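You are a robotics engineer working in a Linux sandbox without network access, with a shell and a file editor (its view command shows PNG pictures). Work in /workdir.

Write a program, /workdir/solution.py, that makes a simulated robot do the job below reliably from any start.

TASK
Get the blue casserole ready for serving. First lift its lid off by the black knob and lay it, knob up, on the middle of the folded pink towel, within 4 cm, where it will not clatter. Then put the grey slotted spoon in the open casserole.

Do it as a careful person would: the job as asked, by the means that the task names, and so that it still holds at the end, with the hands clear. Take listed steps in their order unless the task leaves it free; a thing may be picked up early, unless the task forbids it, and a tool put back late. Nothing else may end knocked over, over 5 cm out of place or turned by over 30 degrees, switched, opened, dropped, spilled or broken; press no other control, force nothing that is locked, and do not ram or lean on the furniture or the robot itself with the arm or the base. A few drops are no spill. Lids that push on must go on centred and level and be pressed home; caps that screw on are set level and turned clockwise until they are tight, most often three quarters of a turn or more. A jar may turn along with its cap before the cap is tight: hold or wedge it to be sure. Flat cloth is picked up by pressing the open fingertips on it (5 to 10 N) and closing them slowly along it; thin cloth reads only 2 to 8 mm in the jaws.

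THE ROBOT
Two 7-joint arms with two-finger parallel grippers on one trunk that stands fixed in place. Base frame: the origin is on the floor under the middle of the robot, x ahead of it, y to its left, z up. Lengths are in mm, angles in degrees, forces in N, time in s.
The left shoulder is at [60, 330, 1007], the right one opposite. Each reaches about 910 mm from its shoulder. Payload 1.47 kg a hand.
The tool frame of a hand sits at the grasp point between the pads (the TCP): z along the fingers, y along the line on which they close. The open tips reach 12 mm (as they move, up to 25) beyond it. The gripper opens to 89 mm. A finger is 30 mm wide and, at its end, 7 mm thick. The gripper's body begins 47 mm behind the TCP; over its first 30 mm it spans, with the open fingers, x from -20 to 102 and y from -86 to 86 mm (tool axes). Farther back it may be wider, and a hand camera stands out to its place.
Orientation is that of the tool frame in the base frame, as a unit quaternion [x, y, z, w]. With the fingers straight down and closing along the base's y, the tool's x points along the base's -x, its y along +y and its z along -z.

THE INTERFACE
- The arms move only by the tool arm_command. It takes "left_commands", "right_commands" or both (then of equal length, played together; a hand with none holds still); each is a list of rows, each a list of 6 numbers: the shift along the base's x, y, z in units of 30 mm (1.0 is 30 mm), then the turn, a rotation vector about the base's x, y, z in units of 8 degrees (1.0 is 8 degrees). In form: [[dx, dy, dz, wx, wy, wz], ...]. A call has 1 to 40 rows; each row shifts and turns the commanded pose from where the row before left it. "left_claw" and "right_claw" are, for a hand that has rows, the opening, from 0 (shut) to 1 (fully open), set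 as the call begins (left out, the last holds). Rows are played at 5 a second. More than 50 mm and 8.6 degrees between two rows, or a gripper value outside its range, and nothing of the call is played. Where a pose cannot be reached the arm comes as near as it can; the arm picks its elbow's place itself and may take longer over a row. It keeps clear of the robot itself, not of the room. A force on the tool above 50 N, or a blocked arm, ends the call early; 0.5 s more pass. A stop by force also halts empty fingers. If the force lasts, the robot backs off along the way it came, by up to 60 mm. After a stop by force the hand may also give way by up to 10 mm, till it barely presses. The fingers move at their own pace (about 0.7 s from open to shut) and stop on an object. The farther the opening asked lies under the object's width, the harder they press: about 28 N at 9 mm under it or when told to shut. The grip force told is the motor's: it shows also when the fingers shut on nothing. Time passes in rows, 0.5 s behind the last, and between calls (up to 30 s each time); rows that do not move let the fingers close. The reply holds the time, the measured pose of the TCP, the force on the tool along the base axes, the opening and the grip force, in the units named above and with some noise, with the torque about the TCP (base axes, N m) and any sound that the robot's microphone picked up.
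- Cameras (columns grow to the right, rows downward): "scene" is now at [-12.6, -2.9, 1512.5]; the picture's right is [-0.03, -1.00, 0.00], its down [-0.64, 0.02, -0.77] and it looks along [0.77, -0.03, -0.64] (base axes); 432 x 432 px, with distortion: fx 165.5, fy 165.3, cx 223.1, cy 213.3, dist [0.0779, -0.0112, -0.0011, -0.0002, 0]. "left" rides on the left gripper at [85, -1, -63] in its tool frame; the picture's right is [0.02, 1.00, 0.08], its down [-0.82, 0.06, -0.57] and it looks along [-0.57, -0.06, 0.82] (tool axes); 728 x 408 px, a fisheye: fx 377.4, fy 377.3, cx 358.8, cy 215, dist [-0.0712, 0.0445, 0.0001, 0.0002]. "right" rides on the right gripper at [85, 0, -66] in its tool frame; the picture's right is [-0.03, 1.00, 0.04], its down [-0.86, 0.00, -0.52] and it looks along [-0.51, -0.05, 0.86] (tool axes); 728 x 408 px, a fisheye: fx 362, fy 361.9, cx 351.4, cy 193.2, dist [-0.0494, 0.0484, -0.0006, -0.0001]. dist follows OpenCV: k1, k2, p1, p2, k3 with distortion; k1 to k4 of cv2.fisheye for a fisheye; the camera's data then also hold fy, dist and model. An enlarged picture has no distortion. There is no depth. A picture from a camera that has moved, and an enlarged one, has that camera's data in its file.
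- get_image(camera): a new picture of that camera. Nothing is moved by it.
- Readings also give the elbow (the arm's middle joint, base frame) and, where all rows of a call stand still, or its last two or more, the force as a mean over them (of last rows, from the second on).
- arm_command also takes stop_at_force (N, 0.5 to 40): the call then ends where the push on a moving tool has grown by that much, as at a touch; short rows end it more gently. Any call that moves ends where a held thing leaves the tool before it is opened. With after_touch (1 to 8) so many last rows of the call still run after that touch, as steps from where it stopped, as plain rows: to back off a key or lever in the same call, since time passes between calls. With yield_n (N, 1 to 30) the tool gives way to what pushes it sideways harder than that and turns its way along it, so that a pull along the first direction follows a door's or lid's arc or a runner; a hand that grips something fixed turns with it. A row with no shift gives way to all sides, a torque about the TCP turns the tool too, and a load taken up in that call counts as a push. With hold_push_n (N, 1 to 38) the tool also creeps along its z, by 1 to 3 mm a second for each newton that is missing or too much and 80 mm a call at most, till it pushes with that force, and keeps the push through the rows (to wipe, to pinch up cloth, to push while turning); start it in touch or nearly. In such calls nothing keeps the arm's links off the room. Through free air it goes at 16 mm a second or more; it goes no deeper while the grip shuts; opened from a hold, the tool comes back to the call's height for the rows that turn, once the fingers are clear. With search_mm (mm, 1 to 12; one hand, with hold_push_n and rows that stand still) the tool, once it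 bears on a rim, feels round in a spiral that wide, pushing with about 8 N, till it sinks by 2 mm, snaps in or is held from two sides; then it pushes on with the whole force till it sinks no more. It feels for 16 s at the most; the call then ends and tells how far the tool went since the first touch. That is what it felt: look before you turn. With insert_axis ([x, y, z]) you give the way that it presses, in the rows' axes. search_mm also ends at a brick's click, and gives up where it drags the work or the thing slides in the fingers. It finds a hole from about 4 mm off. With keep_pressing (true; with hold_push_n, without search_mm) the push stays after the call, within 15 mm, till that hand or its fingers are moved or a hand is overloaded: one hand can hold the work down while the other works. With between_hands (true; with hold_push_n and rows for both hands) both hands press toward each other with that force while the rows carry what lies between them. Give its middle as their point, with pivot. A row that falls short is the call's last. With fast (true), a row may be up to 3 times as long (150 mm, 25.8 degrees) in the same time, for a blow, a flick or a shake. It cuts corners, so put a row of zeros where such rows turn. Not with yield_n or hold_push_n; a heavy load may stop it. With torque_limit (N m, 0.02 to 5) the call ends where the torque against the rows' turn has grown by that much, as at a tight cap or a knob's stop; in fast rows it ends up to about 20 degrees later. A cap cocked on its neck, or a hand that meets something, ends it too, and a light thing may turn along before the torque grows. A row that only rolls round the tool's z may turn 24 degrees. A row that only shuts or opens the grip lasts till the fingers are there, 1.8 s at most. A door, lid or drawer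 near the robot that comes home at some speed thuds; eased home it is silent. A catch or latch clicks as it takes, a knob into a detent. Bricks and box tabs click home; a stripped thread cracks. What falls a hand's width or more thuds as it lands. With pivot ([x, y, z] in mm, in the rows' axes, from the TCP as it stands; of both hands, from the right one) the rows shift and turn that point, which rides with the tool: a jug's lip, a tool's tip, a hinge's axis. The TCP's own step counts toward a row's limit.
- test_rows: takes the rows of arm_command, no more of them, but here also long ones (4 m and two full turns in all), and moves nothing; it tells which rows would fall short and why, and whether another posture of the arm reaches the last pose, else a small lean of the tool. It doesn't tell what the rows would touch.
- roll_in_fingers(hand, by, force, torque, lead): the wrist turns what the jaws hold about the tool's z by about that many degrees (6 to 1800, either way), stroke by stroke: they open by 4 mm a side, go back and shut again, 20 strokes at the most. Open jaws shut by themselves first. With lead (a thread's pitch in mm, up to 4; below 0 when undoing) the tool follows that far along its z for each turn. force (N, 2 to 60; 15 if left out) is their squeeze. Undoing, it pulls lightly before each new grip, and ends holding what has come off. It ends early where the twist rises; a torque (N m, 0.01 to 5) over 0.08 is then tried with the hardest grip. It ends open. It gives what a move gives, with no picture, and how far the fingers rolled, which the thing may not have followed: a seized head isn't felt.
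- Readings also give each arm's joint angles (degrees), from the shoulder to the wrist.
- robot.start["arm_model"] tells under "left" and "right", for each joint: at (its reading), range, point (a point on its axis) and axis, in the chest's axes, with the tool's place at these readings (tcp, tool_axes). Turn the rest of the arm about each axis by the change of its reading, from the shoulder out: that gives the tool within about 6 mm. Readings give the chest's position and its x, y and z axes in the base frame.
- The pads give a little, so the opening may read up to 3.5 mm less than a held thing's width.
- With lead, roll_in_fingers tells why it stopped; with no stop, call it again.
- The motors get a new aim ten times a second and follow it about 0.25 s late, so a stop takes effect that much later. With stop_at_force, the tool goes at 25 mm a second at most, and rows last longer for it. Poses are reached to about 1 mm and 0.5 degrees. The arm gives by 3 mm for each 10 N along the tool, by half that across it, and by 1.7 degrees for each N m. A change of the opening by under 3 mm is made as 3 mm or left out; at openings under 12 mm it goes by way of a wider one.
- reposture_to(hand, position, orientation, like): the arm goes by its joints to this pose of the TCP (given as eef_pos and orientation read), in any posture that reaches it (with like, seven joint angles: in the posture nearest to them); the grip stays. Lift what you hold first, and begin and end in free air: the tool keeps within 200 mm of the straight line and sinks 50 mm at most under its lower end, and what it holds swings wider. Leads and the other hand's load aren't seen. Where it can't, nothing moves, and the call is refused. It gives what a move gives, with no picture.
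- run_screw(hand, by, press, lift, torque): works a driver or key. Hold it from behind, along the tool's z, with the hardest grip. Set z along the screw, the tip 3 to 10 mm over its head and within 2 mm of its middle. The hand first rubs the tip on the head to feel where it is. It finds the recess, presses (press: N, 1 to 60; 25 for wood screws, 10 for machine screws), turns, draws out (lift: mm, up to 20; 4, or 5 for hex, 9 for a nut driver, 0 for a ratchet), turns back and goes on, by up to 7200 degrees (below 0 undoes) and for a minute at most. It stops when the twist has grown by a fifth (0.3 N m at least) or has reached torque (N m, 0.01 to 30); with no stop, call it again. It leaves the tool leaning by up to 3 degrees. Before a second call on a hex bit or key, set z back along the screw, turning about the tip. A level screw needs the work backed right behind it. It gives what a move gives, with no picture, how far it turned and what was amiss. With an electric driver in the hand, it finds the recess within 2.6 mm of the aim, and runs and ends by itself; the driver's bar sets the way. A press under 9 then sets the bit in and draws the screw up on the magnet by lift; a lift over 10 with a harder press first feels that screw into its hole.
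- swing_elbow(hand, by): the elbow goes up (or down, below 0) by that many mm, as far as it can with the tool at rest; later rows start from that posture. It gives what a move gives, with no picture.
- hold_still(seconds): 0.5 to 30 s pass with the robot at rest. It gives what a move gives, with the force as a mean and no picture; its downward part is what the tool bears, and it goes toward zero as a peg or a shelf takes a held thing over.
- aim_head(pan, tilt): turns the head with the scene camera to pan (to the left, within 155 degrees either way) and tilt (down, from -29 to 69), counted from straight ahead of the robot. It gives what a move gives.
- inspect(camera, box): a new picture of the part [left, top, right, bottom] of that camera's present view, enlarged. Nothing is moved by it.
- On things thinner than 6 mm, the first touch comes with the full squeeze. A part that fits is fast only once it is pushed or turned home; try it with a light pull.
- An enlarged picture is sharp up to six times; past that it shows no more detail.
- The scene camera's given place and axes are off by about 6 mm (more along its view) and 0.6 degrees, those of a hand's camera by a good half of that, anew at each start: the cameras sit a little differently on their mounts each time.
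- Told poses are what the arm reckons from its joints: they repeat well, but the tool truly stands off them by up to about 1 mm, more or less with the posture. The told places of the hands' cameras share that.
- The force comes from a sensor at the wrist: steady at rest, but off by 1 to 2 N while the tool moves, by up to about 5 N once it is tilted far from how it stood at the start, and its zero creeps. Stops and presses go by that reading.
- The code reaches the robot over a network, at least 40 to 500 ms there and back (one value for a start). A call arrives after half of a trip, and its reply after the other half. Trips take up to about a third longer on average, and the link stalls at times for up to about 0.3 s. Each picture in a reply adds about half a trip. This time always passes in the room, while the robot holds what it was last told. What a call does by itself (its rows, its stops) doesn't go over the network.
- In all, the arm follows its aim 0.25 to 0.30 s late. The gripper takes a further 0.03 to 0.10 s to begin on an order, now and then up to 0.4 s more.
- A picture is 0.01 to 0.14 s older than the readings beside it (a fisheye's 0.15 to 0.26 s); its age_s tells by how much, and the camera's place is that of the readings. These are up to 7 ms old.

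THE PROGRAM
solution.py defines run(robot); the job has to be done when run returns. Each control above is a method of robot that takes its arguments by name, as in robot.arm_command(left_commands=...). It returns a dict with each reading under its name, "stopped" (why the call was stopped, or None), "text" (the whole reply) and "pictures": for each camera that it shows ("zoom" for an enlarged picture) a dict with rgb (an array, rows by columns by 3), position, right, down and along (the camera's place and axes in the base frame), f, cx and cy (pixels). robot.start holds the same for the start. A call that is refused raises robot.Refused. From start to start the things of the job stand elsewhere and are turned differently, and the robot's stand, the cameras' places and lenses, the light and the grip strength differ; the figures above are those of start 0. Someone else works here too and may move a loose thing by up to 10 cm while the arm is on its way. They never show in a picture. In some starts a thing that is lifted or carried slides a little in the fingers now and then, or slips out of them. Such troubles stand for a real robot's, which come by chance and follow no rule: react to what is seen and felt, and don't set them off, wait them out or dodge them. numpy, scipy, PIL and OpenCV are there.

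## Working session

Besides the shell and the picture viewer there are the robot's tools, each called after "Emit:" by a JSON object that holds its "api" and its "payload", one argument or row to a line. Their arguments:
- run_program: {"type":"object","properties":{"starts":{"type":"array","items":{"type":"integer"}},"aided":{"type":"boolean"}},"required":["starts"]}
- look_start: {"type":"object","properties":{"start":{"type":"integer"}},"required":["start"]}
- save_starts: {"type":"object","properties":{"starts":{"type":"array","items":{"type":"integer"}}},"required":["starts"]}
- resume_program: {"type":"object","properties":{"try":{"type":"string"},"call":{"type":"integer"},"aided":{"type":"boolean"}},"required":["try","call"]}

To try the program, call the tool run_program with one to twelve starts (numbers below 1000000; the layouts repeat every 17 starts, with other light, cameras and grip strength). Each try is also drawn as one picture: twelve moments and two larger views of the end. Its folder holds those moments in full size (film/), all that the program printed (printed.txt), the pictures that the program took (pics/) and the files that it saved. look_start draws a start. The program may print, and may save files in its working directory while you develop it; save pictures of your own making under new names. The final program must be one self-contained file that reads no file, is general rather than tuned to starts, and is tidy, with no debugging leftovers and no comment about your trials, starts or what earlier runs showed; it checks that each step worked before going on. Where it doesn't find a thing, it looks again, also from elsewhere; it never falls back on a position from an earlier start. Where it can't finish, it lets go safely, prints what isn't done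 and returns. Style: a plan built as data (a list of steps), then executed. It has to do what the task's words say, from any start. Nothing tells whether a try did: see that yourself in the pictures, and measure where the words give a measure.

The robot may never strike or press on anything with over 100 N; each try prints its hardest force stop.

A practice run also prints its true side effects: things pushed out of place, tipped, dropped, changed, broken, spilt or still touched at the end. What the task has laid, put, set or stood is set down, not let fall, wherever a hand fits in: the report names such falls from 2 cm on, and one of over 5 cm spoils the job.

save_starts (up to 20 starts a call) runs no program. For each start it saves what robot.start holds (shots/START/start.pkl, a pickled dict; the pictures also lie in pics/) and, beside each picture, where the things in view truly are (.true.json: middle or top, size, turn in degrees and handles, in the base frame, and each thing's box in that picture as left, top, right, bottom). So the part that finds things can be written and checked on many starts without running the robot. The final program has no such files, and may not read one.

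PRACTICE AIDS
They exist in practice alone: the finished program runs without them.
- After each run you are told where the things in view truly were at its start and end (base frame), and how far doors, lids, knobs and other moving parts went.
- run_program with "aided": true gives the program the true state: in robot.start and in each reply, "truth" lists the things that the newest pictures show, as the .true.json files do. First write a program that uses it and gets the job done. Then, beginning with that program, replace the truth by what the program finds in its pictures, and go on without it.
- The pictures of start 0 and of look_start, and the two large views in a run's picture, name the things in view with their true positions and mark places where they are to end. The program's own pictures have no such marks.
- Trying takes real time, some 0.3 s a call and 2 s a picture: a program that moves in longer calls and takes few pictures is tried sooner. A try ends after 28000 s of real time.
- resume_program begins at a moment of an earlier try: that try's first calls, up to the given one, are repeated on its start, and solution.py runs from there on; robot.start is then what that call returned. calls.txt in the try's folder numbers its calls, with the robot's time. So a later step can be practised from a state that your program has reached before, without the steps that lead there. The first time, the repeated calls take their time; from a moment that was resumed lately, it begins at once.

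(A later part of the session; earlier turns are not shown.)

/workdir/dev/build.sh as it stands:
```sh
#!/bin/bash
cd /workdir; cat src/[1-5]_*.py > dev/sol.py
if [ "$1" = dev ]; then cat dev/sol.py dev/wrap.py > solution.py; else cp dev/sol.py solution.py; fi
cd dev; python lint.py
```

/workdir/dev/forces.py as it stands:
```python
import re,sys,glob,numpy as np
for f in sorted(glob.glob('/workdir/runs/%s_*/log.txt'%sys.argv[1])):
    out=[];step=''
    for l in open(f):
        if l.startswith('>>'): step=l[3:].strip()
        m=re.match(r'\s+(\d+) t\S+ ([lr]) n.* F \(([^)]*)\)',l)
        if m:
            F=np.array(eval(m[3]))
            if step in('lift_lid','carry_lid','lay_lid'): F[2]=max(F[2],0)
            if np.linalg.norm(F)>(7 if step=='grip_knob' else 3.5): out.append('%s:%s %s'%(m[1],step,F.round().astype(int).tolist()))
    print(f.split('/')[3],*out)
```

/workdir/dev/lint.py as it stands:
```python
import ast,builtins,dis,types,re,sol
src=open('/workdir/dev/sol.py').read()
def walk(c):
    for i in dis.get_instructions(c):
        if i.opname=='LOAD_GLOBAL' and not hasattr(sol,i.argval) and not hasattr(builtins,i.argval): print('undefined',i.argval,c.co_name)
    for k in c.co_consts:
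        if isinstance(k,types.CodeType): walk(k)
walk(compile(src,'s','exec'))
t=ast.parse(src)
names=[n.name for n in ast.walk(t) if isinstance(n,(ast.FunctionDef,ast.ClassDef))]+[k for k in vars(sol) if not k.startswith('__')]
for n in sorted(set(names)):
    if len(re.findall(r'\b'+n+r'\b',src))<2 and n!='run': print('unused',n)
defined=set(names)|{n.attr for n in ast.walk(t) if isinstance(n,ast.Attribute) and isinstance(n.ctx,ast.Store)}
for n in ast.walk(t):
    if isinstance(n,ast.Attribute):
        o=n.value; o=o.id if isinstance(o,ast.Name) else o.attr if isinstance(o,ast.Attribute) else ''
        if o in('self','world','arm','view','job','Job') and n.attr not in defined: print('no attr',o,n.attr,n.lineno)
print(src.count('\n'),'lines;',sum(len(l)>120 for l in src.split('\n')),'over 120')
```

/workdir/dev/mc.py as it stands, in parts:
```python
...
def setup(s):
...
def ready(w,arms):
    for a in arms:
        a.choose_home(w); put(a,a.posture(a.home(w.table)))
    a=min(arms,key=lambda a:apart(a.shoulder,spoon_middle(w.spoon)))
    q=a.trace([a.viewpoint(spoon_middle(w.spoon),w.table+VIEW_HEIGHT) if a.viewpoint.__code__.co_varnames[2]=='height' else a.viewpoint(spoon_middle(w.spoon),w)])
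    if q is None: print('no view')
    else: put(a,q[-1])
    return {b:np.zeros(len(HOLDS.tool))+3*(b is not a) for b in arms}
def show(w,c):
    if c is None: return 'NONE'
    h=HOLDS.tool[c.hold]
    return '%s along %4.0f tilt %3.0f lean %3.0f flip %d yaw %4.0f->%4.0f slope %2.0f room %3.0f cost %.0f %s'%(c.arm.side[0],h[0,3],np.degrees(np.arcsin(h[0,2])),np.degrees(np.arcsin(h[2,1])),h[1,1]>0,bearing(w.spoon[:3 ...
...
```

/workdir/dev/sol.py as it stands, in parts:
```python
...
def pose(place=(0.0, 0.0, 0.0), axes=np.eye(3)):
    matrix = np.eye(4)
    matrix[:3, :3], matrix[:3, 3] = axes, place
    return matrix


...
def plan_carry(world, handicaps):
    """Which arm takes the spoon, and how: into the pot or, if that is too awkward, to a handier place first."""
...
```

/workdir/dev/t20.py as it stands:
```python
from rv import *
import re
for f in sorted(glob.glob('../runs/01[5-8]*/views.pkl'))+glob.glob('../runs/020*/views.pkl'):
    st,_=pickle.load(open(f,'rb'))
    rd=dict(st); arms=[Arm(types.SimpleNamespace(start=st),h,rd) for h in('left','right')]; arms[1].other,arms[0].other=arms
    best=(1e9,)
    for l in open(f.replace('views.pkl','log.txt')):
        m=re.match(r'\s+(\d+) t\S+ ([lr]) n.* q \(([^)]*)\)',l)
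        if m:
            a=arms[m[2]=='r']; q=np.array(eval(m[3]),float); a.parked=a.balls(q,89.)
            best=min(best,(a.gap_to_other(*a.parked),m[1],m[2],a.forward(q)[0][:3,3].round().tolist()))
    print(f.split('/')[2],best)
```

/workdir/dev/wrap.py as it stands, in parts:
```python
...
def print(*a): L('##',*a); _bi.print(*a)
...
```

Emit:
{"api": "run_program", "payload": {
  "starts": [3001,3002,3003,3004,3005,3006,3008,3009,3011,3012,3013,3014]
}}

```text
start 3001: the program ran to its end; ended at 141 s after 76 calls; force stops 0; side effects: none; picture: runs/026_start3001/film.png
truly, at the start (base frame, mm): casserole lid middle [734.0, 6.0, 984.0], turned 170.0 degrees; folded hand towel middle [665.0, -336.0, 878.0], turned -82.0 degrees; slotted spoon middle [602.0, 325.0, 863.0], turned -22.0 degrees; casserole middle [734.0, 6.0, 907.0], turned 170.0 degrees; pad coffee maker lid latch middle [524.0, 542.0, 1099.0], slid to 0.0 (shut 0.0, open 20.0); pad coffee maker brew button middle [530.0, 539.0, 1070.0], slid to -0.0 (shut 0.0, open 3.0)
truly, at the end (base frame, mm): casserole lid middle [667.0, -339.0, 936.0], turned 143.0 degrees; folded hand towel middle [665.0, -336.0, 878.0], turned -82.0 degrees; slotted spoon middle [701.0, 25.0, 931.0], turned -29.0 degrees; casserole middle [734.0, 6.0, 907.0], turned 170.0 degrees; pad coffee maker lid latch middle [524.0, 542.0, 1099.0], slid to 0.0 (shut 0.0, open 20.0); pad coffee maker brew button middle [530.0, 539.0, 1070.0], slid to -0.0 (shut 0.0, open 3.0); pad coffee maker lid middle [590.0, 596.0, 1109.0], turned to -0.0 degrees (shut 0.0, open 100.0); water tank middle [625.0, 473.0, 956.0], turned -177.0 degrees; warming plate switch middle [551.0, 487.0, 881.0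], slid to 0.0 (shut 0.0, open 20.0); pad coffee maker middle [626.0, 551.0, 977.0], turned -87.0 degrees; coffee pad middle [491.0, 478.0, 856.0], turned -177.0 degrees; coffee jug middle [565.0, 593.0, 933.0], turned -87.0 degrees; spray bottle trigger middle [918.0, -443.0, 1077.0], turned to -0.0 degrees (shut 0.0, open 20.0); coffee pad middle [488.0, 556.0, 856.0], turned -177.0 degrees; spray bottle middle [922.0, -480.0, 986.0], turned -83.0 degrees; coffee pad middle [484.0, 670.0, 856.0], turned 164.0 degrees
truly, parts that move: pad coffee maker lid latch slides from 0 (shut) to 20 (open) mm: 0 at the start, 0 to 0 on the way, 0 at the end; pad coffee maker brew button slides from 0 (shut) to 3 (open) mm: -0 at the start, -0 to -0 on the way, -0 at the end; pad coffee maker lid turns from 0 (shut) to 100 (open) degrees: -0 at the start, -0 to -0 on the way, -0 at the end; warming plate switch slides from 0 (shut) to 20 (open) mm: 0 at the start, 0 to 0 on the way, 0 at the end; spray bottle trigger turns from 0 (shut) to 20 (open) degrees: -0 at the start, -0 to -0 on the way, -0 at the end
Done: the lid lies on the towel and the spoon is in the casserole.

start 3002: the program ran to its end; ended at 149 s after 76 calls; force stops 0; side effects: none; picture: runs/026_start3002/film.png
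truly, at the start (base frame, mm): casserole lid middle [613.0, 32.0, 998.0], turned -11.0 degrees; folded hand towel middle [672.0, -277.0, 890.0], turned -178.0 degrees; slotted spoon middle [675.0, 240.0, 875.0], turned -163.0 degrees; casserole middle [613.0, 32.0, 919.0], turned -11.0 degrees
truly, at the end (base frame, mm): casserole lid middle [671.0, -281.0, 948.0], turned -39.0 degrees; folded hand towel middle [672.0, -277.0, 890.0], turned -178.0 degrees; slotted spoon middle [652.0, 32.0, 944.0], turned -179.0 degrees; casserole middle [613.0, 32.0, 919.0], turned -11.0 degrees; pad coffee maker lid latch middle [522.0, 550.0, 1111.0], slid to 0.0 (shut 0.0, open 20.0); pad coffee maker brew button middle [528.0, 547.0, 1081.0], slid to -0.0 (shut 0.0, open 3.0); pad coffee maker lid middle [589.0, 603.0, 1121.0], turned to -0.0 degrees (shut 0.0, open 100.0); water tank middle [622.0, 479.0, 967.0], turned -178.0 degrees; warming plate switch middle [548.0, 494.0, 893.0], slid to 0.0 (shut 0.0, open 20.0); pad coffee maker middle [624.0, 557.0, 988.0], turned -88.0 degrees; coffee pad middle [493.0, 464.0, 867.0], turned 162.0 degrees; coffee jug middle [564.0, 600.0, 945.0], turned -88.0 degrees; coffee pad middle [486.0, 565.0, 867.0], turned -178.0 degrees; spray bottle trigger middle [926.0, -450.0, 1088.0], turned to -0.0 degrees (shut 0.0, open 20.0); spray bottle middle [890.0, -454.0, 998.0], turned -173.0 degrees; coffee pad middle [484.0, 643.0, 867.0], turned -178.0 degrees
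truly, parts that move: pad coffee maker lid latch slides from 0 (shut) to 20 (open) mm: 0 at the start, 0 to 0 on the way, 0 at the end; pad coffee maker brew button slides from 0 (shut) to 3 (open) mm: -0 at the start, -0 to -0 on the way, -0 at the end; pad coffee maker lid turns from 0 (shut) to 100 (open) degrees: -0 at the start, -0 to -0 on the way, -0 at the end; warming plate switch slides from 0 (shut) to 20 (open) mm: 0 at the start, 0 to 0 on the way, 0 at the end; spray bottle trigger turns from 0 (shut) to 20 (open) degrees: -0 at the start, -0 to -0 on the way, -0 at the end
Done: the lid lies on the towel and the spoon is in the casserole.

start 3003: the program ran to its end; ended at 120 s after 74 calls; force stops 0; side effects: none; picture: runs/026_start3003/film.png
truly, at the start (base frame, mm): casserole lid middle [714.0, 148.0, 985.0], turned 6.0 degrees; folded hand towel middle [710.0, -210.0, 877.0], turned -175.0 degrees; slotted spoon middle [718.0, 336.0, 862.0], turned -5.0 degrees; casserole middle [714.0, 148.0, 906.0], turned 6.0 degrees
truly, at the end (base frame, mm): casserole lid middle [706.0, -213.0, 936.0], turned -20.0 degrees; folded hand towel middle [710.0, -210.0, 877.0], turned -175.0 degrees; slotted spoon middle [675.0, 153.0, 931.0], turned -11.0 degrees; casserole middle [714.0, 148.0, 906.0], turned 6.0 degrees; pad coffee maker lid latch middle [509.0, 606.0, 1098.0], slid to 0.0 (shut 0.0, open 20.0); pad coffee maker brew button middle [515.0, 603.0, 1068.0], slid to -0.0 (shut 0.0, open 3.0); pad coffee maker lid middle [573.0, 663.0, 1108.0], turned to -0.0 degrees (shut 0.0, open 100.0); water tank middle [613.0, 541.0, 954.0], turned -175.0 degrees; warming plate switch middle [539.0, 552.0,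 880.0], slid to 0.0 (shut 0.0, open 20.0); pad coffee maker middle [611.0, 619.0, 975.0], turned -85.0 degrees; coffee pad middle [479.0, 541.0, 854.0], turned -175.0 degrees; coffee jug middle [548.0, 658.0, 932.0], turned -85.0 degrees; coffee pad middle [472.0, 618.0, 854.0], turned -175.0 degrees; spray bottle trigger middle [931.0, -405.0, 1076.0], turned to -0.0 degrees (shut 0.0, open 20.0); coffee pad middle [465.0, 696.0, 854.0], turned -175.0 degrees; spray bottle middle [898.0, -419.0, 985.0], turned -157.0 degrees
truly, parts that move: pad coffee maker lid latch slides from 0 (shut) to 20 (open) mm: 0 at the start, 0 to 0 on the way, 0 at the end; pad coffee maker brew button slides from 0 (shut) to 3 (open) mm: -0 at the start, -0 to -0 on the way, -0 at the end; pad coffee maker lid turns from 0 (shut) to 100 (open) degrees: -0 at the start, -0 to -0 on the way, -0 at the end; warming plate switch slides from 0 (shut) to 20 (open) mm: 0 at the start, 0 to 0 on the way, 0 at the end; spray bottle trigger turns from 0 (shut) to 20 (open) degrees: -0 at the start, -0 to -0 on the way, -0 at the end
Done: the lid lies on the towel and the spoon is in the casserole.

start 3004: the program ran to its end; ended at 168 s after 90 calls; force stops 0; side effects: none; picture: runs/026_start3004/film.png
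truly, at the start (base frame, mm): casserole lid middle [715.0, 75.0, 984.0], turned -2.0 degrees; folded hand towel middle [722.0, -239.0, 885.0], turned 18.0 degrees; slotted spoon middle [755.0, 248.0, 869.0], turned 5.0 degrees; casserole middle [715.0, 75.0, 910.0], turned -2.0 degrees
truly, at the end (base frame, mm): casserole lid middle [720.0, -234.0, 941.0], turned -23.0 degrees; folded hand towel middle [722.0, -239.0, 885.0], turned 18.0 degrees; slotted spoon middle [680.0, 85.0, 934.0], turned -9.0 degrees; casserole middle [715.0, 75.0, 910.0], turned -2.0 degrees; pad coffee maker lid latch middle [578.0, 576.0, 1106.0], slid to 0.0 (shut 0.0, open 20.0); pad coffee maker brew button middle [584.0, 572.0, 1076.0], slid to -0.0 (shut 0.0, open 3.0); pad coffee maker lid middle [647.0, 627.0, 1116.0], turned to -0.0 degrees (shut 0.0, open 100.0); water tank middle [677.0, 503.0, 962.0], turned -179.0 degrees; warming plate switch middle [604.0, 520.0, 888.0], slid to 0.0 (shut 0.0, open 20.0); coffee pad middle [545.0, 505.0, 862.0], turned -173.0 degrees; spray bottle trigger middle [911.0, -376.0, 1083.0], turned to -0.0 degrees (shut 0.0, open 20.0); pad coffee maker middle [681.0, 581.0, 983.0], turned -89.0 degrees; coffee jug middle [621.0, 625.0, 940.0], turned -89.0 degrees; coffee pad middle [543.0, 591.0, 862.0], turned -179.0 degrees; spray bottle middle [881.0, -396.0, 993.0], turned -146.0 degrees; coffee pad middle [542.0, 669.0, 862.0], turned -179.0 degrees
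truly, parts that move: pad coffee maker lid latch slides from 0 (shut) to 20 (open) mm: 0 at the start, 0 to 0 on the way, 0 at the end; pad coffee maker brew button slides from 0 (shut) to 3 (open) mm: -0 at the start, -0 to -0 on the way, -0 at the end; pad coffee maker lid turns from 0 (shut) to 100 (open) degrees: -0 at the start, -0 to -0 on the way, -0 at the end; warming plate switch slides from 0 (shut) to 20 (open) mm: 0 at the start, 0 to 0 on the way, 0 at the end; spray bottle trigger turns from 0 (shut) to 20 (open) degrees: -0 at the start, -0 to -0 on the way, -0 at the end
Setback while trying to put the spoon in the casserole: the spoon has slipped out of the fingers
Done: the lid lies on the towel and the spoon is in the casserole.

start 3005: the program ran to its end; ended at 145 s after 74 calls; force stops 0; side effects: none; picture: runs/026_start3005/film.png
truly, at the start (base frame, mm): casserole lid middle [746.0, -1.0, 996.0], turned -159.0 degrees; folded hand towel middle [674.0, -298.0, 892.0], turned 179.0 degrees; slotted spoon middle [653.0, 323.0, 877.0], turned -20.0 degrees; casserole middle [746.0, -1.0, 919.0], turned -159.0 degrees; pad coffee maker lid latch middle [568.0, 536.0, 1113.0], slid to 0.0 (shut 0.0, open 20.0); pad coffee maker brew button middle [573.0, 532.0, 1083.0], slid to -0.0 (shut 0.0, open 3.0)
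truly, at the end (base frame, mm): casserole lid middle [670.0, -300.0, 950.0], turned 178.0 degrees; folded hand towel middle [673.0, -298.0, 892.0], turned 179.0 degrees; slotted spoon middle [712.0, 14.0, 944.0], turned -20.0 degrees; casserole middle [746.0, -1.0, 919.0], turned -159.0 degrees; pad coffee maker lid latch middle [568.0, 536.0, 1113.0], slid to 0.0 (shut 0.0, open 20.0); pad coffee maker brew button middle [573.0, 532.0, 1083.0], slid to -0.0 (shut 0.0, open 3.0); pad coffee maker lid middle [638.0, 585.0, 1123.0], turned to -0.0 degrees (shut 0.0, open 100.0); water tank middle [664.0, 459.0, 969.0], turned 179.0 degrees; warming plate switch middle [591.0, 479.0, 895.0], slid to 0.0 (shut 0.0, open 20.0); spray bottle trigger middle [858.0, -447.0, 1091.0], turned to -0.0 degrees (shut 0.0, open 20.0); coffee pad middle [533.0, 454.0, 869.0], turned 133.0 degrees; pad coffee maker middle [670.0, 537.0, 990.0], turned -91.0 degrees; coffee jug middle [612.0, 584.0, 947.0], turned -91.0 degrees; spray bottle middle [822.0, -448.0, 1000.0], turned -178.0 degrees; coffee pad middle [533.0, 552.0, 869.0], turned 179.0 degrees; coffee pad middle [534.0, 630.0, 869.0], turned 179.0 degrees
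truly, parts that move: pad coffee maker lid latch slides from 0 (shut) to 20 (open) mm: 0 at the start, 0 to 0 on the way, 0 at the end; pad coffee maker brew button slides from 0 (shut) to 3 (open) mm: -0 at the start, -0 to -0 on the way, -0 at the end; pad coffee maker lid turns from 0 (shut) to 100 (open) degrees: -0 at the start, -0 to -0 on the way, -0 at the end; warming plate switch slides from 0 (shut) to 20 (open) mm: 0 at the start, 0 to 0 on the way, 0 at the end; spray bottle trigger turns from 0 (shut) to 20 (open) degrees: -0 at the start, -0 to -0 on the way, -0 at the end; hand vacuum power button slides from 0 (shut) to 2 (open) mm: -0 at the start, -0 to -0 on the way, -0 at the end
Done: the lid lies on the towel and the spoon is in the casserole.

start 3006: the program ran to its end; ended at 151 s after 81 calls; force stops 0; side effects: none; picture: runs/026_start3006/film.png
truly, at the start (base frame, mm): casserole lid middle [547.0, 482.0, 1001.0], turned -44.0 degrees; folded hand towel middle [686.0, 238.0, 893.0], turned -136.0 degrees; slotted spoon middle [268.0, 646.0, 878.0], turned 72.0 degrees; casserole middle [547.0, 482.0, 922.0], turned -44.0 degrees
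truly, at the end (base frame, mm): casserole lid middle [696.0, 223.0, 952.0], turned -71.0 degrees; folded hand towel middle [686.0, 238.0, 893.0], turned -137.0 degrees; slotted spoon middle [531.0, 447.0, 947.0], turned 70.0 degrees; casserole middle [547.0, 482.0, 922.0], turned -44.0 degrees; water tank middle [145.0, 769.0, 971.0], turned -136.0 degrees; donated book middle [497.0, 659.0, 1551.0], turned -46.0 degrees; donated book middle [451.0, 716.0, 1563.0], turned -46.0 degrees; donated book middle [418.0, 751.0, 1557.0], turned -46.0 degrees; donated book middle [483.0, 679.0, 1565.0], turned -46.0 degrees; donated book middle [468.0, 704.0, 1564.0], turned -46.0 degrees; donated book middle [516.0, 647.0, 1562.0], turned -46.0 degrees; donated book middle [439.0, 734.0, 1565.0], turned -46.0 degrees; donated book middle [364.0, 787.0, 1550.0], turned -46.0 degrees; pad coffee maker brew button middle [30.0, 757.0, 1085.0], slid to -0.0 (shut 0.0, open 3.0); pad coffee maker lid latch middle [23.0, 755.0, 1115.0], slid to 0.0 (shut 0.0, open 20.0); donated book middle [537.0, 632.0, 1565.0], turned -46.0 degrees
truly, parts that move: spray bottle trigger turns from 0 (shut) to 20 (open) degrees: -0 at the start, -0 to -0 on the way, -0 at the end; pad coffee maker lid latch slides from 0 (shut) to 20 (open) mm: 0 at the start, 0 to 0 on the way, 0 at the end; pad coffee maker lid turns from 0 (shut) to 100 (open) degrees: -0 at the start, -0 to -0 on the way, -0 at the end; pad coffee maker brew button slides from 0 (shut) to 3 (open) mm: -0 at the start, -0 to -0 on the way, -0 at the end; warming plate switch slides from 0 (shut) to 20 (open) mm: 0 at the start, 0 to 0 on the way, 0 at the end; hand vacuum power button slides from 0 (shut) to 2 (open) mm: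 -0 at the start, -0 to -0 on the way, -0 at the end
Setback while trying to put the spoon in the casserole: the spoon isn't under the hand
Done: the lid lies on the towel and the spoon is in the casserole.

start 3008: the program ran to its end; ended at 129 s after 76 calls; force stops 0; side effects: none; picture: runs/026_start3008/film.png
truly, at the start (base frame, mm): casserole lid middle [552.0, 586.0, 1000.0], turned -132.0 degrees; folded hand towel middle [696.0, 319.0, 892.0], turned -133.0 degrees; slotted spoon middle [420.0, 714.0, 877.0], turned -129.0 degrees; casserole middle [552.0, 586.0, 921.0], turned -132.0 degrees
truly, at the end (base frame, mm): casserole lid middle [699.0, 317.0, 951.0], turned -160.0 degrees; folded hand towel middle [696.0, 319.0, 892.0], turned -133.0 degrees; slotted spoon middle [553.0, 625.0, 947.0], turned -88.0 degrees; casserole middle [552.0, 586.0, 921.0], turned -132.0 degrees; water tank middle [125.0, 817.0, 970.0], turned -133.0 degrees; donated book middle [482.0, 728.0, 1550.0], turned -43.0 degrees; pad coffee maker brew button middle [11.0, 798.0, 1084.0], slid to -0.0 (shut 0.0, open 3.0); donated book middle [467.0, 747.0, 1564.0], turned -43.0 degrees; donated book middle [434.0, 783.0, 1562.0], turned -43.0 degrees; donated book middle [451.0, 771.0, 1563.0], turned -43.0 degrees; donated book middle [502.0, 717.0, 1561.0], turned -43.0 degrees; donated book middle [398.0, 815.0, 1556.0], turned -43.0 degrees; donated book middle [420.0, 799.0, 1564.0], turned -43.0 degrees; donated book middle [343.0, 848.0, 1549.0], turned -43.0 degrees; donated book middle [525.0, 703.0, 1564.0], turned -43.0 degrees; donated book middle [542.0, 684.0, 1558.0], turned -43.0 degrees
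truly, parts that move: spray bottle trigger turns from 0 (shut) to 20 (open) degrees: -0 at the start, -0 to -0 on the way, -0 at the end; pad coffee maker lid latch slides from 0 (shut) to 20 (open) mm: 0 at the start, 0 to 0 on the way, 0 at the end; pad coffee maker brew button slides from 0 (shut) to 3 (open) mm: -0 at the start, -0 to -0 on the way, -0 at the end; pad coffee maker lid turns from 0 (shut) to 100 (open) degrees: -0 at the start, -0 to -0 on the way, -0 at the end; warming plate switch slides from 0 (shut) to 20 (open) mm: 0 at the start, 0 to 0 on the way, 0 at the end
Done: the lid lies on the towel and the spoon is in the casserole.

start 3009: the program ran to its end; ended at 139 s after 74 calls; force stops 0; side effects: none; picture: runs/026_start3009/film.png
truly, at the start (base frame, mm): casserole lid middle [631.0, -4.0, 986.0], turned -163.0 degrees; folded hand towel middle [667.0, -314.0, 885.0], turned 179.0 degrees; slotted spoon middle [616.0, 260.0, 870.0], turned -164.0 degrees; casserole middle [631.0, -4.0, 912.0], turned -163.0 degrees; pad coffee maker lid latch middle [555.0, 519.0, 1107.0], slid to 0.0 (shut 0.0, open 20.0)
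truly, at the end (base frame, mm): casserole lid middle [664.0, -316.0, 942.0], turned 169.0 degrees; folded hand towel middle [667.0, -314.0, 885.0], turned 179.0 degrees; slotted spoon middle [662.0, -22.0, 935.0], turned 149.0 degrees; casserole middle [631.0, -4.0, 912.0], turned -163.0 degrees; pad coffee maker lid latch middle [555.0, 519.0, 1107.0], slid to 0.0 (shut 0.0, open 20.0); pad coffee maker brew button middle [561.0, 515.0, 1077.0], slid to -0.0 (shut 0.0, open 3.0); pad coffee maker lid middle [625.0, 569.0, 1116.0], turned to -0.0 degrees (shut 0.0, open 100.0); water tank middle [652.0, 443.0, 963.0], turned 179.0 degrees; spray bottle trigger middle [780.0, -471.0, 1084.0], turned to -0.0 degrees (shut 0.0, open 20.0); warming plate switch middle [579.0, 462.0, 888.0], slid to 0.0 (shut 0.0, open 20.0); pad coffee maker middle [658.0, 521.0, 984.0], turned -91.0 degrees; coffee pad middle [519.0, 457.0, 863.0], turned 179.0 degrees; coffee jug middle [599.0, 567.0, 940.0], turned -91.0 degrees; spray bottle middle [773.0, -507.0, 994.0], turned -101.0 degrees; coffee pad middle [520.0, 535.0, 863.0], turned 179.0 degrees; coffee pad middle [521.0, 613.0, 863.0], turned 179.0 degrees
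truly, parts that move: pad coffee maker lid latch slides from 0 (shut) to 20 (open) mm: 0 at the start, 0 to 0 on the way, 0 at the end; pad coffee maker brew button slides from 0 (shut) to 3 (open) mm: -0 at the start, -0 to -0 on the way, -0 at the end; pad coffee maker lid turns from 0 (shut) to 100 (open) degrees: -0 at the start, -0 to -0 on the way, -0 at the end; warming plate switch slides from 0 (shut) to 20 (open) mm: 0 at the start, 0 to 0 on the way, 0 at the end; spray bottle trigger turns from 0 (shut) to 20 (open) degrees: -0 at the start, -0 to -0 on the way, -0 at the end; hand vacuum power button slides from 0 (shut) to 2 (open) mm: -0 at the start, -0 to -0 on the way, -0 at the end
Done: the lid lies on the towel and the spoon is in the casserole.

start 3011: the program ran to its end; ended at 148 s after 76 calls; force stops 0; side effects: none; picture: runs/026_start3011/film.png
truly, at the start (base frame, mm): casserole lid middle [784.0, 65.0, 995.0], turned 92.0 degrees; folded hand towel middle [659.0, -240.0, 889.0], turned 90.0 degrees; slotted spoon middle [589.0, 282.0, 874.0], turned 172.0 degrees; casserole middle [784.0, 65.0, 917.0], turned 92.0 degrees
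truly, at the end (base frame, mm): casserole lid middle [656.0, -238.0, 947.0], turned 72.0 degrees; folded hand towel middle [659.0, -240.0, 889.0], turned 90.0 degrees; slotted spoon middle [811.0, 39.0, 942.0], turned 140.0 degrees; casserole middle [784.0, 65.0, 917.0], turned 92.0 degrees; pad coffee maker lid latch middle [496.0, 556.0, 1110.0], slid to 0.0 (shut 0.0, open 20.0); pad coffee maker brew button middle [502.0, 553.0, 1081.0], slid to -0.0 (shut 0.0, open 3.0); pad coffee maker lid middle [562.0, 611.0, 1120.0], turned to -0.0 degrees (shut 0.0, open 100.0); water tank middle [598.0, 488.0, 967.0], turned -177.0 degrees; spray bottle trigger middle [838.0, -454.0, 1088.0], turned to -0.0 degrees (shut 0.0, open 20.0); pad coffee maker middle [598.0, 566.0, 988.0], turned -87.0 degrees; coffee pad middle [466.0, 461.0, 867.0], turned 177.0 degrees; coffee jug middle [536.0, 607.0, 944.0], turned -87.0 degrees; coffee pad middle [459.0, 570.0, 867.0], turned -177.0 degrees; spray bottle middle [855.0, -486.0, 997.0], turned -62.0 degrees; coffee pad middle [453.0, 662.0, 867.0], turned -151.0 degrees; donated book middle [773.0, 410.0, 1545.0], turned -87.0 degrees
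truly, parts that move: pad coffee maker lid latch slides from 0 (shut) to 20 (open) mm: 0 at the start, 0 to 0 on the way, 0 at the end; pad coffee maker brew button slides from 0 (shut) to 3 (open) mm: -0 at the start, -0 to -0 on the way, -0 at the end; pad coffee maker lid turns from 0 (shut) to 100 (open) degrees: -0 at the start, -0 to -0 on the way, -0 at the end; warming plate switch slides from 0 (shut) to 20 (open) mm: 0 at the start, 0 to 0 on the way, 0 at the end; spray bottle trigger turns from 0 (shut) to 20 (open) degrees: -0 at the start, -0 to -0 on the way, -0 at the end
Done: the lid lies on the towel and the spoon is in the casserole.

start 3012: the program ran to its end; ended at 122 s after 76 calls; force stops 0; side effects: none; picture: runs/026_start3012/film.png
truly, at the start (base frame, mm): casserole lid middle [634.0, 54.0, 992.0], turned 101.0 degrees; folded hand towel middle [652.0, -279.0, 883.0], turned -95.0 degrees; slotted spoon middle [741.0, 281.0, 868.0], turned -19.0 degrees; casserole middle [634.0, 54.0, 912.0], turned 101.0 degrees; pad coffee maker lid latch middle [552.0, 561.0, 1104.0], slid to 0.0 (shut 0.0, open 20.0); pad coffee maker brew button middle [558.0, 557.0, 1074.0], slid to -0.0 (shut 0.0, open 3.0)
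truly, at the end (base frame, mm): casserole lid middle [654.0, -278.0, 942.0], turned 70.0 degrees; folded hand towel middle [651.0, -279.0, 883.0], turned -95.0 degrees; slotted spoon middle [598.0, 68.0, 938.0], turned -20.0 degrees; casserole middle [634.0, 54.0, 912.0], turned 101.0 degrees; pad coffee maker lid latch middle [552.0, 561.0, 1104.0], slid to 0.0 (shut 0.0, open 20.0); pad coffee maker brew button middle [558.0, 557.0, 1074.0], slid to -0.0 (shut 0.0, open 3.0); pad coffee maker lid middle [621.0, 611.0, 1114.0], turned to -0.0 degrees (shut 0.0, open 100.0); water tank middle [649.0, 486.0, 960.0], turned 180.0 degrees; warming plate switch middle [577.0, 504.0, 886.0], slid to 0.0 (shut 0.0, open 20.0); pad coffee maker middle [655.0, 564.0, 981.0], turned -90.0 degrees; coffee pad middle [517.0, 499.0, 860.0], turned 180.0 degrees; coffee jug middle [596.0, 609.0, 938.0], turned -90.0 degrees; spray bottle trigger middle [887.0, -462.0, 1082.0], turned to -0.0 degrees (shut 0.0, open 20.0); coffee pad middle [517.0, 577.0, 860.0], turned 180.0 degrees; spray bottle middle [861.0, -488.0, 991.0], turned -135.0 degrees; coffee pad middle [517.0, 655.0, 860.0], turned 180.0 degrees
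truly, parts that move: pad coffee maker lid latch slides from 0 (shut) to 20 (open) mm: 0 at the start, 0 to 0 on the way, 0 at the end; pad coffee maker brew button slides from 0 (shut) to 3 (open) mm: -0 at the start, -0 to -0 on the way, -0 at the end; pad coffee maker lid turns from 0 (shut) to 100 (open) degrees: -0 at the start, -0 to -0 on the way, -0 at the end; warming plate switch slides from 0 (shut) to 20 (open) mm: 0 at the start, 0 to 0 on the way, 0 at the end; spray bottle trigger turns from 0 (shut) to 20 (open) degrees: -0 at the start, -0 to -0 on the way, -0 at the end; hand vacuum power button slides from 0 (shut) to 2 (open) mm: -0 at the start, -0 to -0 on the way, -0 at the end
Done: the lid lies on the towel and the spoon is in the casserole.

start 3013: the program ran to its end; ended at 142 s after 76 calls; force stops 0; side effects: none; picture: runs/026_start3013/film.png
truly, at the start (base frame, mm): casserole lid middle [710.0, 21.0, 1002.0], turned 2.0 degrees; folded hand towel middle [637.0, -240.0, 894.0], turned 177.0 degrees; slotted spoon middle [608.0, 215.0, 879.0], turned 2.0 degrees; casserole middle [710.0, 21.0, 923.0], turned 2.0 degrees
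truly, at the end (base frame, mm): casserole lid middle [633.0, -244.0, 953.0], turned -18.0 degrees; folded hand towel middle [636.0, -240.0, 894.0], turned 177.0 degrees; slotted spoon middle [671.0, 29.0, 948.0], turned -19.0 degrees; casserole middle [710.0, 21.0, 923.0], turned 2.0 degrees; pad coffee maker lid latch middle [484.0, 547.0, 1115.0], slid to 0.0 (shut 0.0, open 20.0); pad coffee maker brew button middle [490.0, 544.0, 1085.0], slid to -0.0 (shut 0.0, open 3.0); pad coffee maker lid middle [550.0, 602.0, 1125.0], turned to -0.0 degrees (shut 0.0, open 100.0); water tank middle [587.0, 479.0, 971.0], turned -176.0 degrees; pad coffee maker middle [587.0, 557.0, 992.0], turned -86.0 degrees; warming plate switch middle [513.0, 492.0, 897.0], slid to 0.0 (shut 0.0, open 20.0); spray bottle trigger middle [831.0, -491.0, 1093.0], turned to -0.0 degrees (shut 0.0, open 20.0); coffee jug middle [525.0, 598.0, 949.0], turned -86.0 degrees; coffee pad middle [453.0, 482.0, 871.0], turned -176.0 degrees; spray bottle middle [798.0, -506.0, 1002.0], turned -156.0 degrees; coffee pad middle [448.0, 560.0, 871.0], turned -176.0 degrees; coffee pad middle [443.0, 638.0, 871.0], turned -176.0 degrees
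truly, parts that move: pad coffee maker lid latch slides from 0 (shut) to 20 (open) mm: 0 at the start, 0 to 0 on the way, 0 at the end; pad coffee maker brew button slides from 0 (shut) to 3 (open) mm: -0 at the start, -0 to -0 on the way, -0 at the end; pad coffee maker lid turns from 0 (shut) to 100 (open) degrees: -0 at the start, -0 to -0 on the way, -0 at the end; warming plate switch slides from 0 (shut) to 20 (open) mm: 0 at the start, 0 to 0 on the way, 0 at the end; spray bottle trigger turns from 0 (shut) to 20 (open) degrees: -0 at the start, -0 to -0 on the way, -0 at the end; hand vacuum power button slides from 0 (shut) to 2 (open) mm: -0 at the start, -0 to -0 on the way, -0 at the end
Done: the lid lies on the towel and the spoon is in the casserole.

start 3014: the program ran to its end; ended at 199 s after 96 calls; force stops 0; side effects: none; picture: runs/026_start3014/film.png
truly, at the start (base frame, mm): casserole lid middle [792.0, -127.0, 994.0], turned -4.0 degrees; folded hand towel middle [622.0, -373.0, 884.0], turned -4.0 degrees; slotted spoon middle [739.0, 185.0, 869.0], turned 152.0 degrees; casserole middle [792.0, -127.0, 914.0], turned -4.0 degrees
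truly, at the end (base frame, mm): casserole lid middle [623.0, -366.0, 943.0], turned -24.0 degrees; folded hand towel middle [621.0, -373.0, 884.0], turned -4.0 degrees; slotted spoon middle [819.0, -99.0, 939.0], turned -140.0 degrees; casserole middle [792.0, -127.0, 914.0], turned -4.0 degrees; pad coffee maker lid latch middle [597.0, 466.0, 1105.0], slid to 0.0 (shut 0.0, open 20.0); pad coffee maker brew button middle [602.0, 462.0, 1075.0], slid to -0.0 (shut 0.0, open 3.0); pad coffee maker lid middle [670.0, 510.0, 1115.0], turned to -0.0 degrees (shut 0.0, open 100.0); water tank middle [688.0, 383.0, 961.0], turned 175.0 degrees; warming plate switch middle [617.0, 407.0, 887.0], slid to 0.0 (shut 0.0, open 20.0); pad coffee maker middle [700.0, 460.0, 982.0], turned -95.0 degrees; coffee jug middle [645.0, 510.0, 939.0], turned -95.0 degrees; coffee pad middle [555.0, 395.0, 861.0], turned 159.0 degrees; spray bottle trigger middle [808.0, -509.0, 1083.0], turned to -0.0 degrees (shut 0.0, open 20.0); coffee pad middle [563.0, 484.0, 861.0], turned 175.0 degrees; spray bottle middle [776.0, -526.0, 992.0], turned -152.0 degrees; coffee pad middle [570.0, 562.0, 861.0], turned 175.0 degrees
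truly, parts that move: pad coffee maker lid latch slides from 0 (shut) to 20 (open) mm: 0 at the start, 0 to 0 on the way, 0 at the end; pad coffee maker brew button slides from 0 (shut) to 3 (open) mm: -0 at the start, -0 to -0 on the way, -0 at the end; pad coffee maker lid turns from 0 (shut) to 100 (open) degrees: -0 at the start, -0 to -0 on the way, -0 at the end; warming plate switch slides from 0 (shut) to 20 (open) mm: 0 at the start, 0 to 0 on the way, 0 at the end; spray bottle trigger turns from 0 (shut) to 20 (open) degrees: -0 at the start, -0 to -0 on the way, -0 at the end
Done: the lid lies on the towel and the spoon is in the casserole.
```

```bash
cd /workdir && python dev/forces.py 026 | grep ':' ; cd dev && sed -i "s#sorted(glob.glob('../runs/01\[5-8\]\*/views.pkl'))+glob.glob('../runs/020\*/views.pkl')#sorted(glob.glob('../runs/02[46]*/views.pkl'))#; s#print(f.split('/')\[2\],best)#print(round(best[0]),end=' ')#" t20.py && python t20.py; echo; timeout 560 python mc.py 3 2>&1 | grep -c . ; python - <<'EOF'
from mc import *
w,arms=setup(5); h=ready(w,arms)
import sol
sol.ways_onto_table=lambda w: np.zeros((0,3,4,4))
print(show(w,plan_carry(w,h)))
w.spoon=pose([400,0,0])@w.spoon
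print(show(w,plan_carry(w,h)))
EOF
```

```text
026_start3001 33:lay_lid [-3, -1, 0] 34:lay_lid [-3, 0, 3]
026_start3011 34:lay_lid [2, 0, 3]
026_start3014 34:lay_lid [-1, 0, 3]
183 113 131 133 155 160 144 164 148 67 183 146 158 153 148 176 144 111 167 105 177 148 165 188 
29
l along  146 tilt -30 lean -12 flip 1 yaw  152-> 130 slope 32 room -13 cost 90 
NONE
```

```bash
cd /workdir && dev/build.sh && cp solution.py /tmp/final1.py && grep -n -i -E 'open\(|pickle|truth|debug|trial|layout|earlier|TODO|print\(' solution.py; python -m pyflakes solution.py 2>&1 | head -3; tail -45 solution.py | head -18
```

```text
1613 lines; 0 over 120
1596:            print(f"Setback while trying to {step.aim}: {trouble}")
1601:                print(f"Setback while letting go: {second}")
1611:            print("Not done: " + "; ".join(step.aim for step in PLAN[done:]))
1613:    print("Done: the lid lies on the towel and the spoon is in the casserole.")
python3.13: No module named pyflakes


Step = namedtuple("Step", "aim check actions attempts")

LAY_LID = [Job.reach_for_knob, Job.grip_knob, Job.lift_lid, Job.carry_lid, Job.lay_lid]
PUT_SPOON = [Job.choose_hold, Job.reach_for_spoon, Job.grip_spoon, Job.carry_spoon, Job.set_spoon_down]

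PLAN = [
    Step("find the casserole and the towel", Job.things_sighted, [Job.look_elsewhere], 3),
    Step("bring the arms into their working posture", Job.arms_deployed, [Job.deploy_arms], 2),
    Step("lay the lid on the middle of the towel", Job.lid_on_towel, LAY_LID, 8),
    Step("put the spoon in the casserole", Job.spoon_in_pot, PUT_SPOON, 12),
    Step("see that the lid is still on the towel", Job.lid_on_towel, LAY_LID, 3),
    Step("take the hands clear", Job.hands_clear, [Job.go_home], 2),
]


def achieve(step, job):
```

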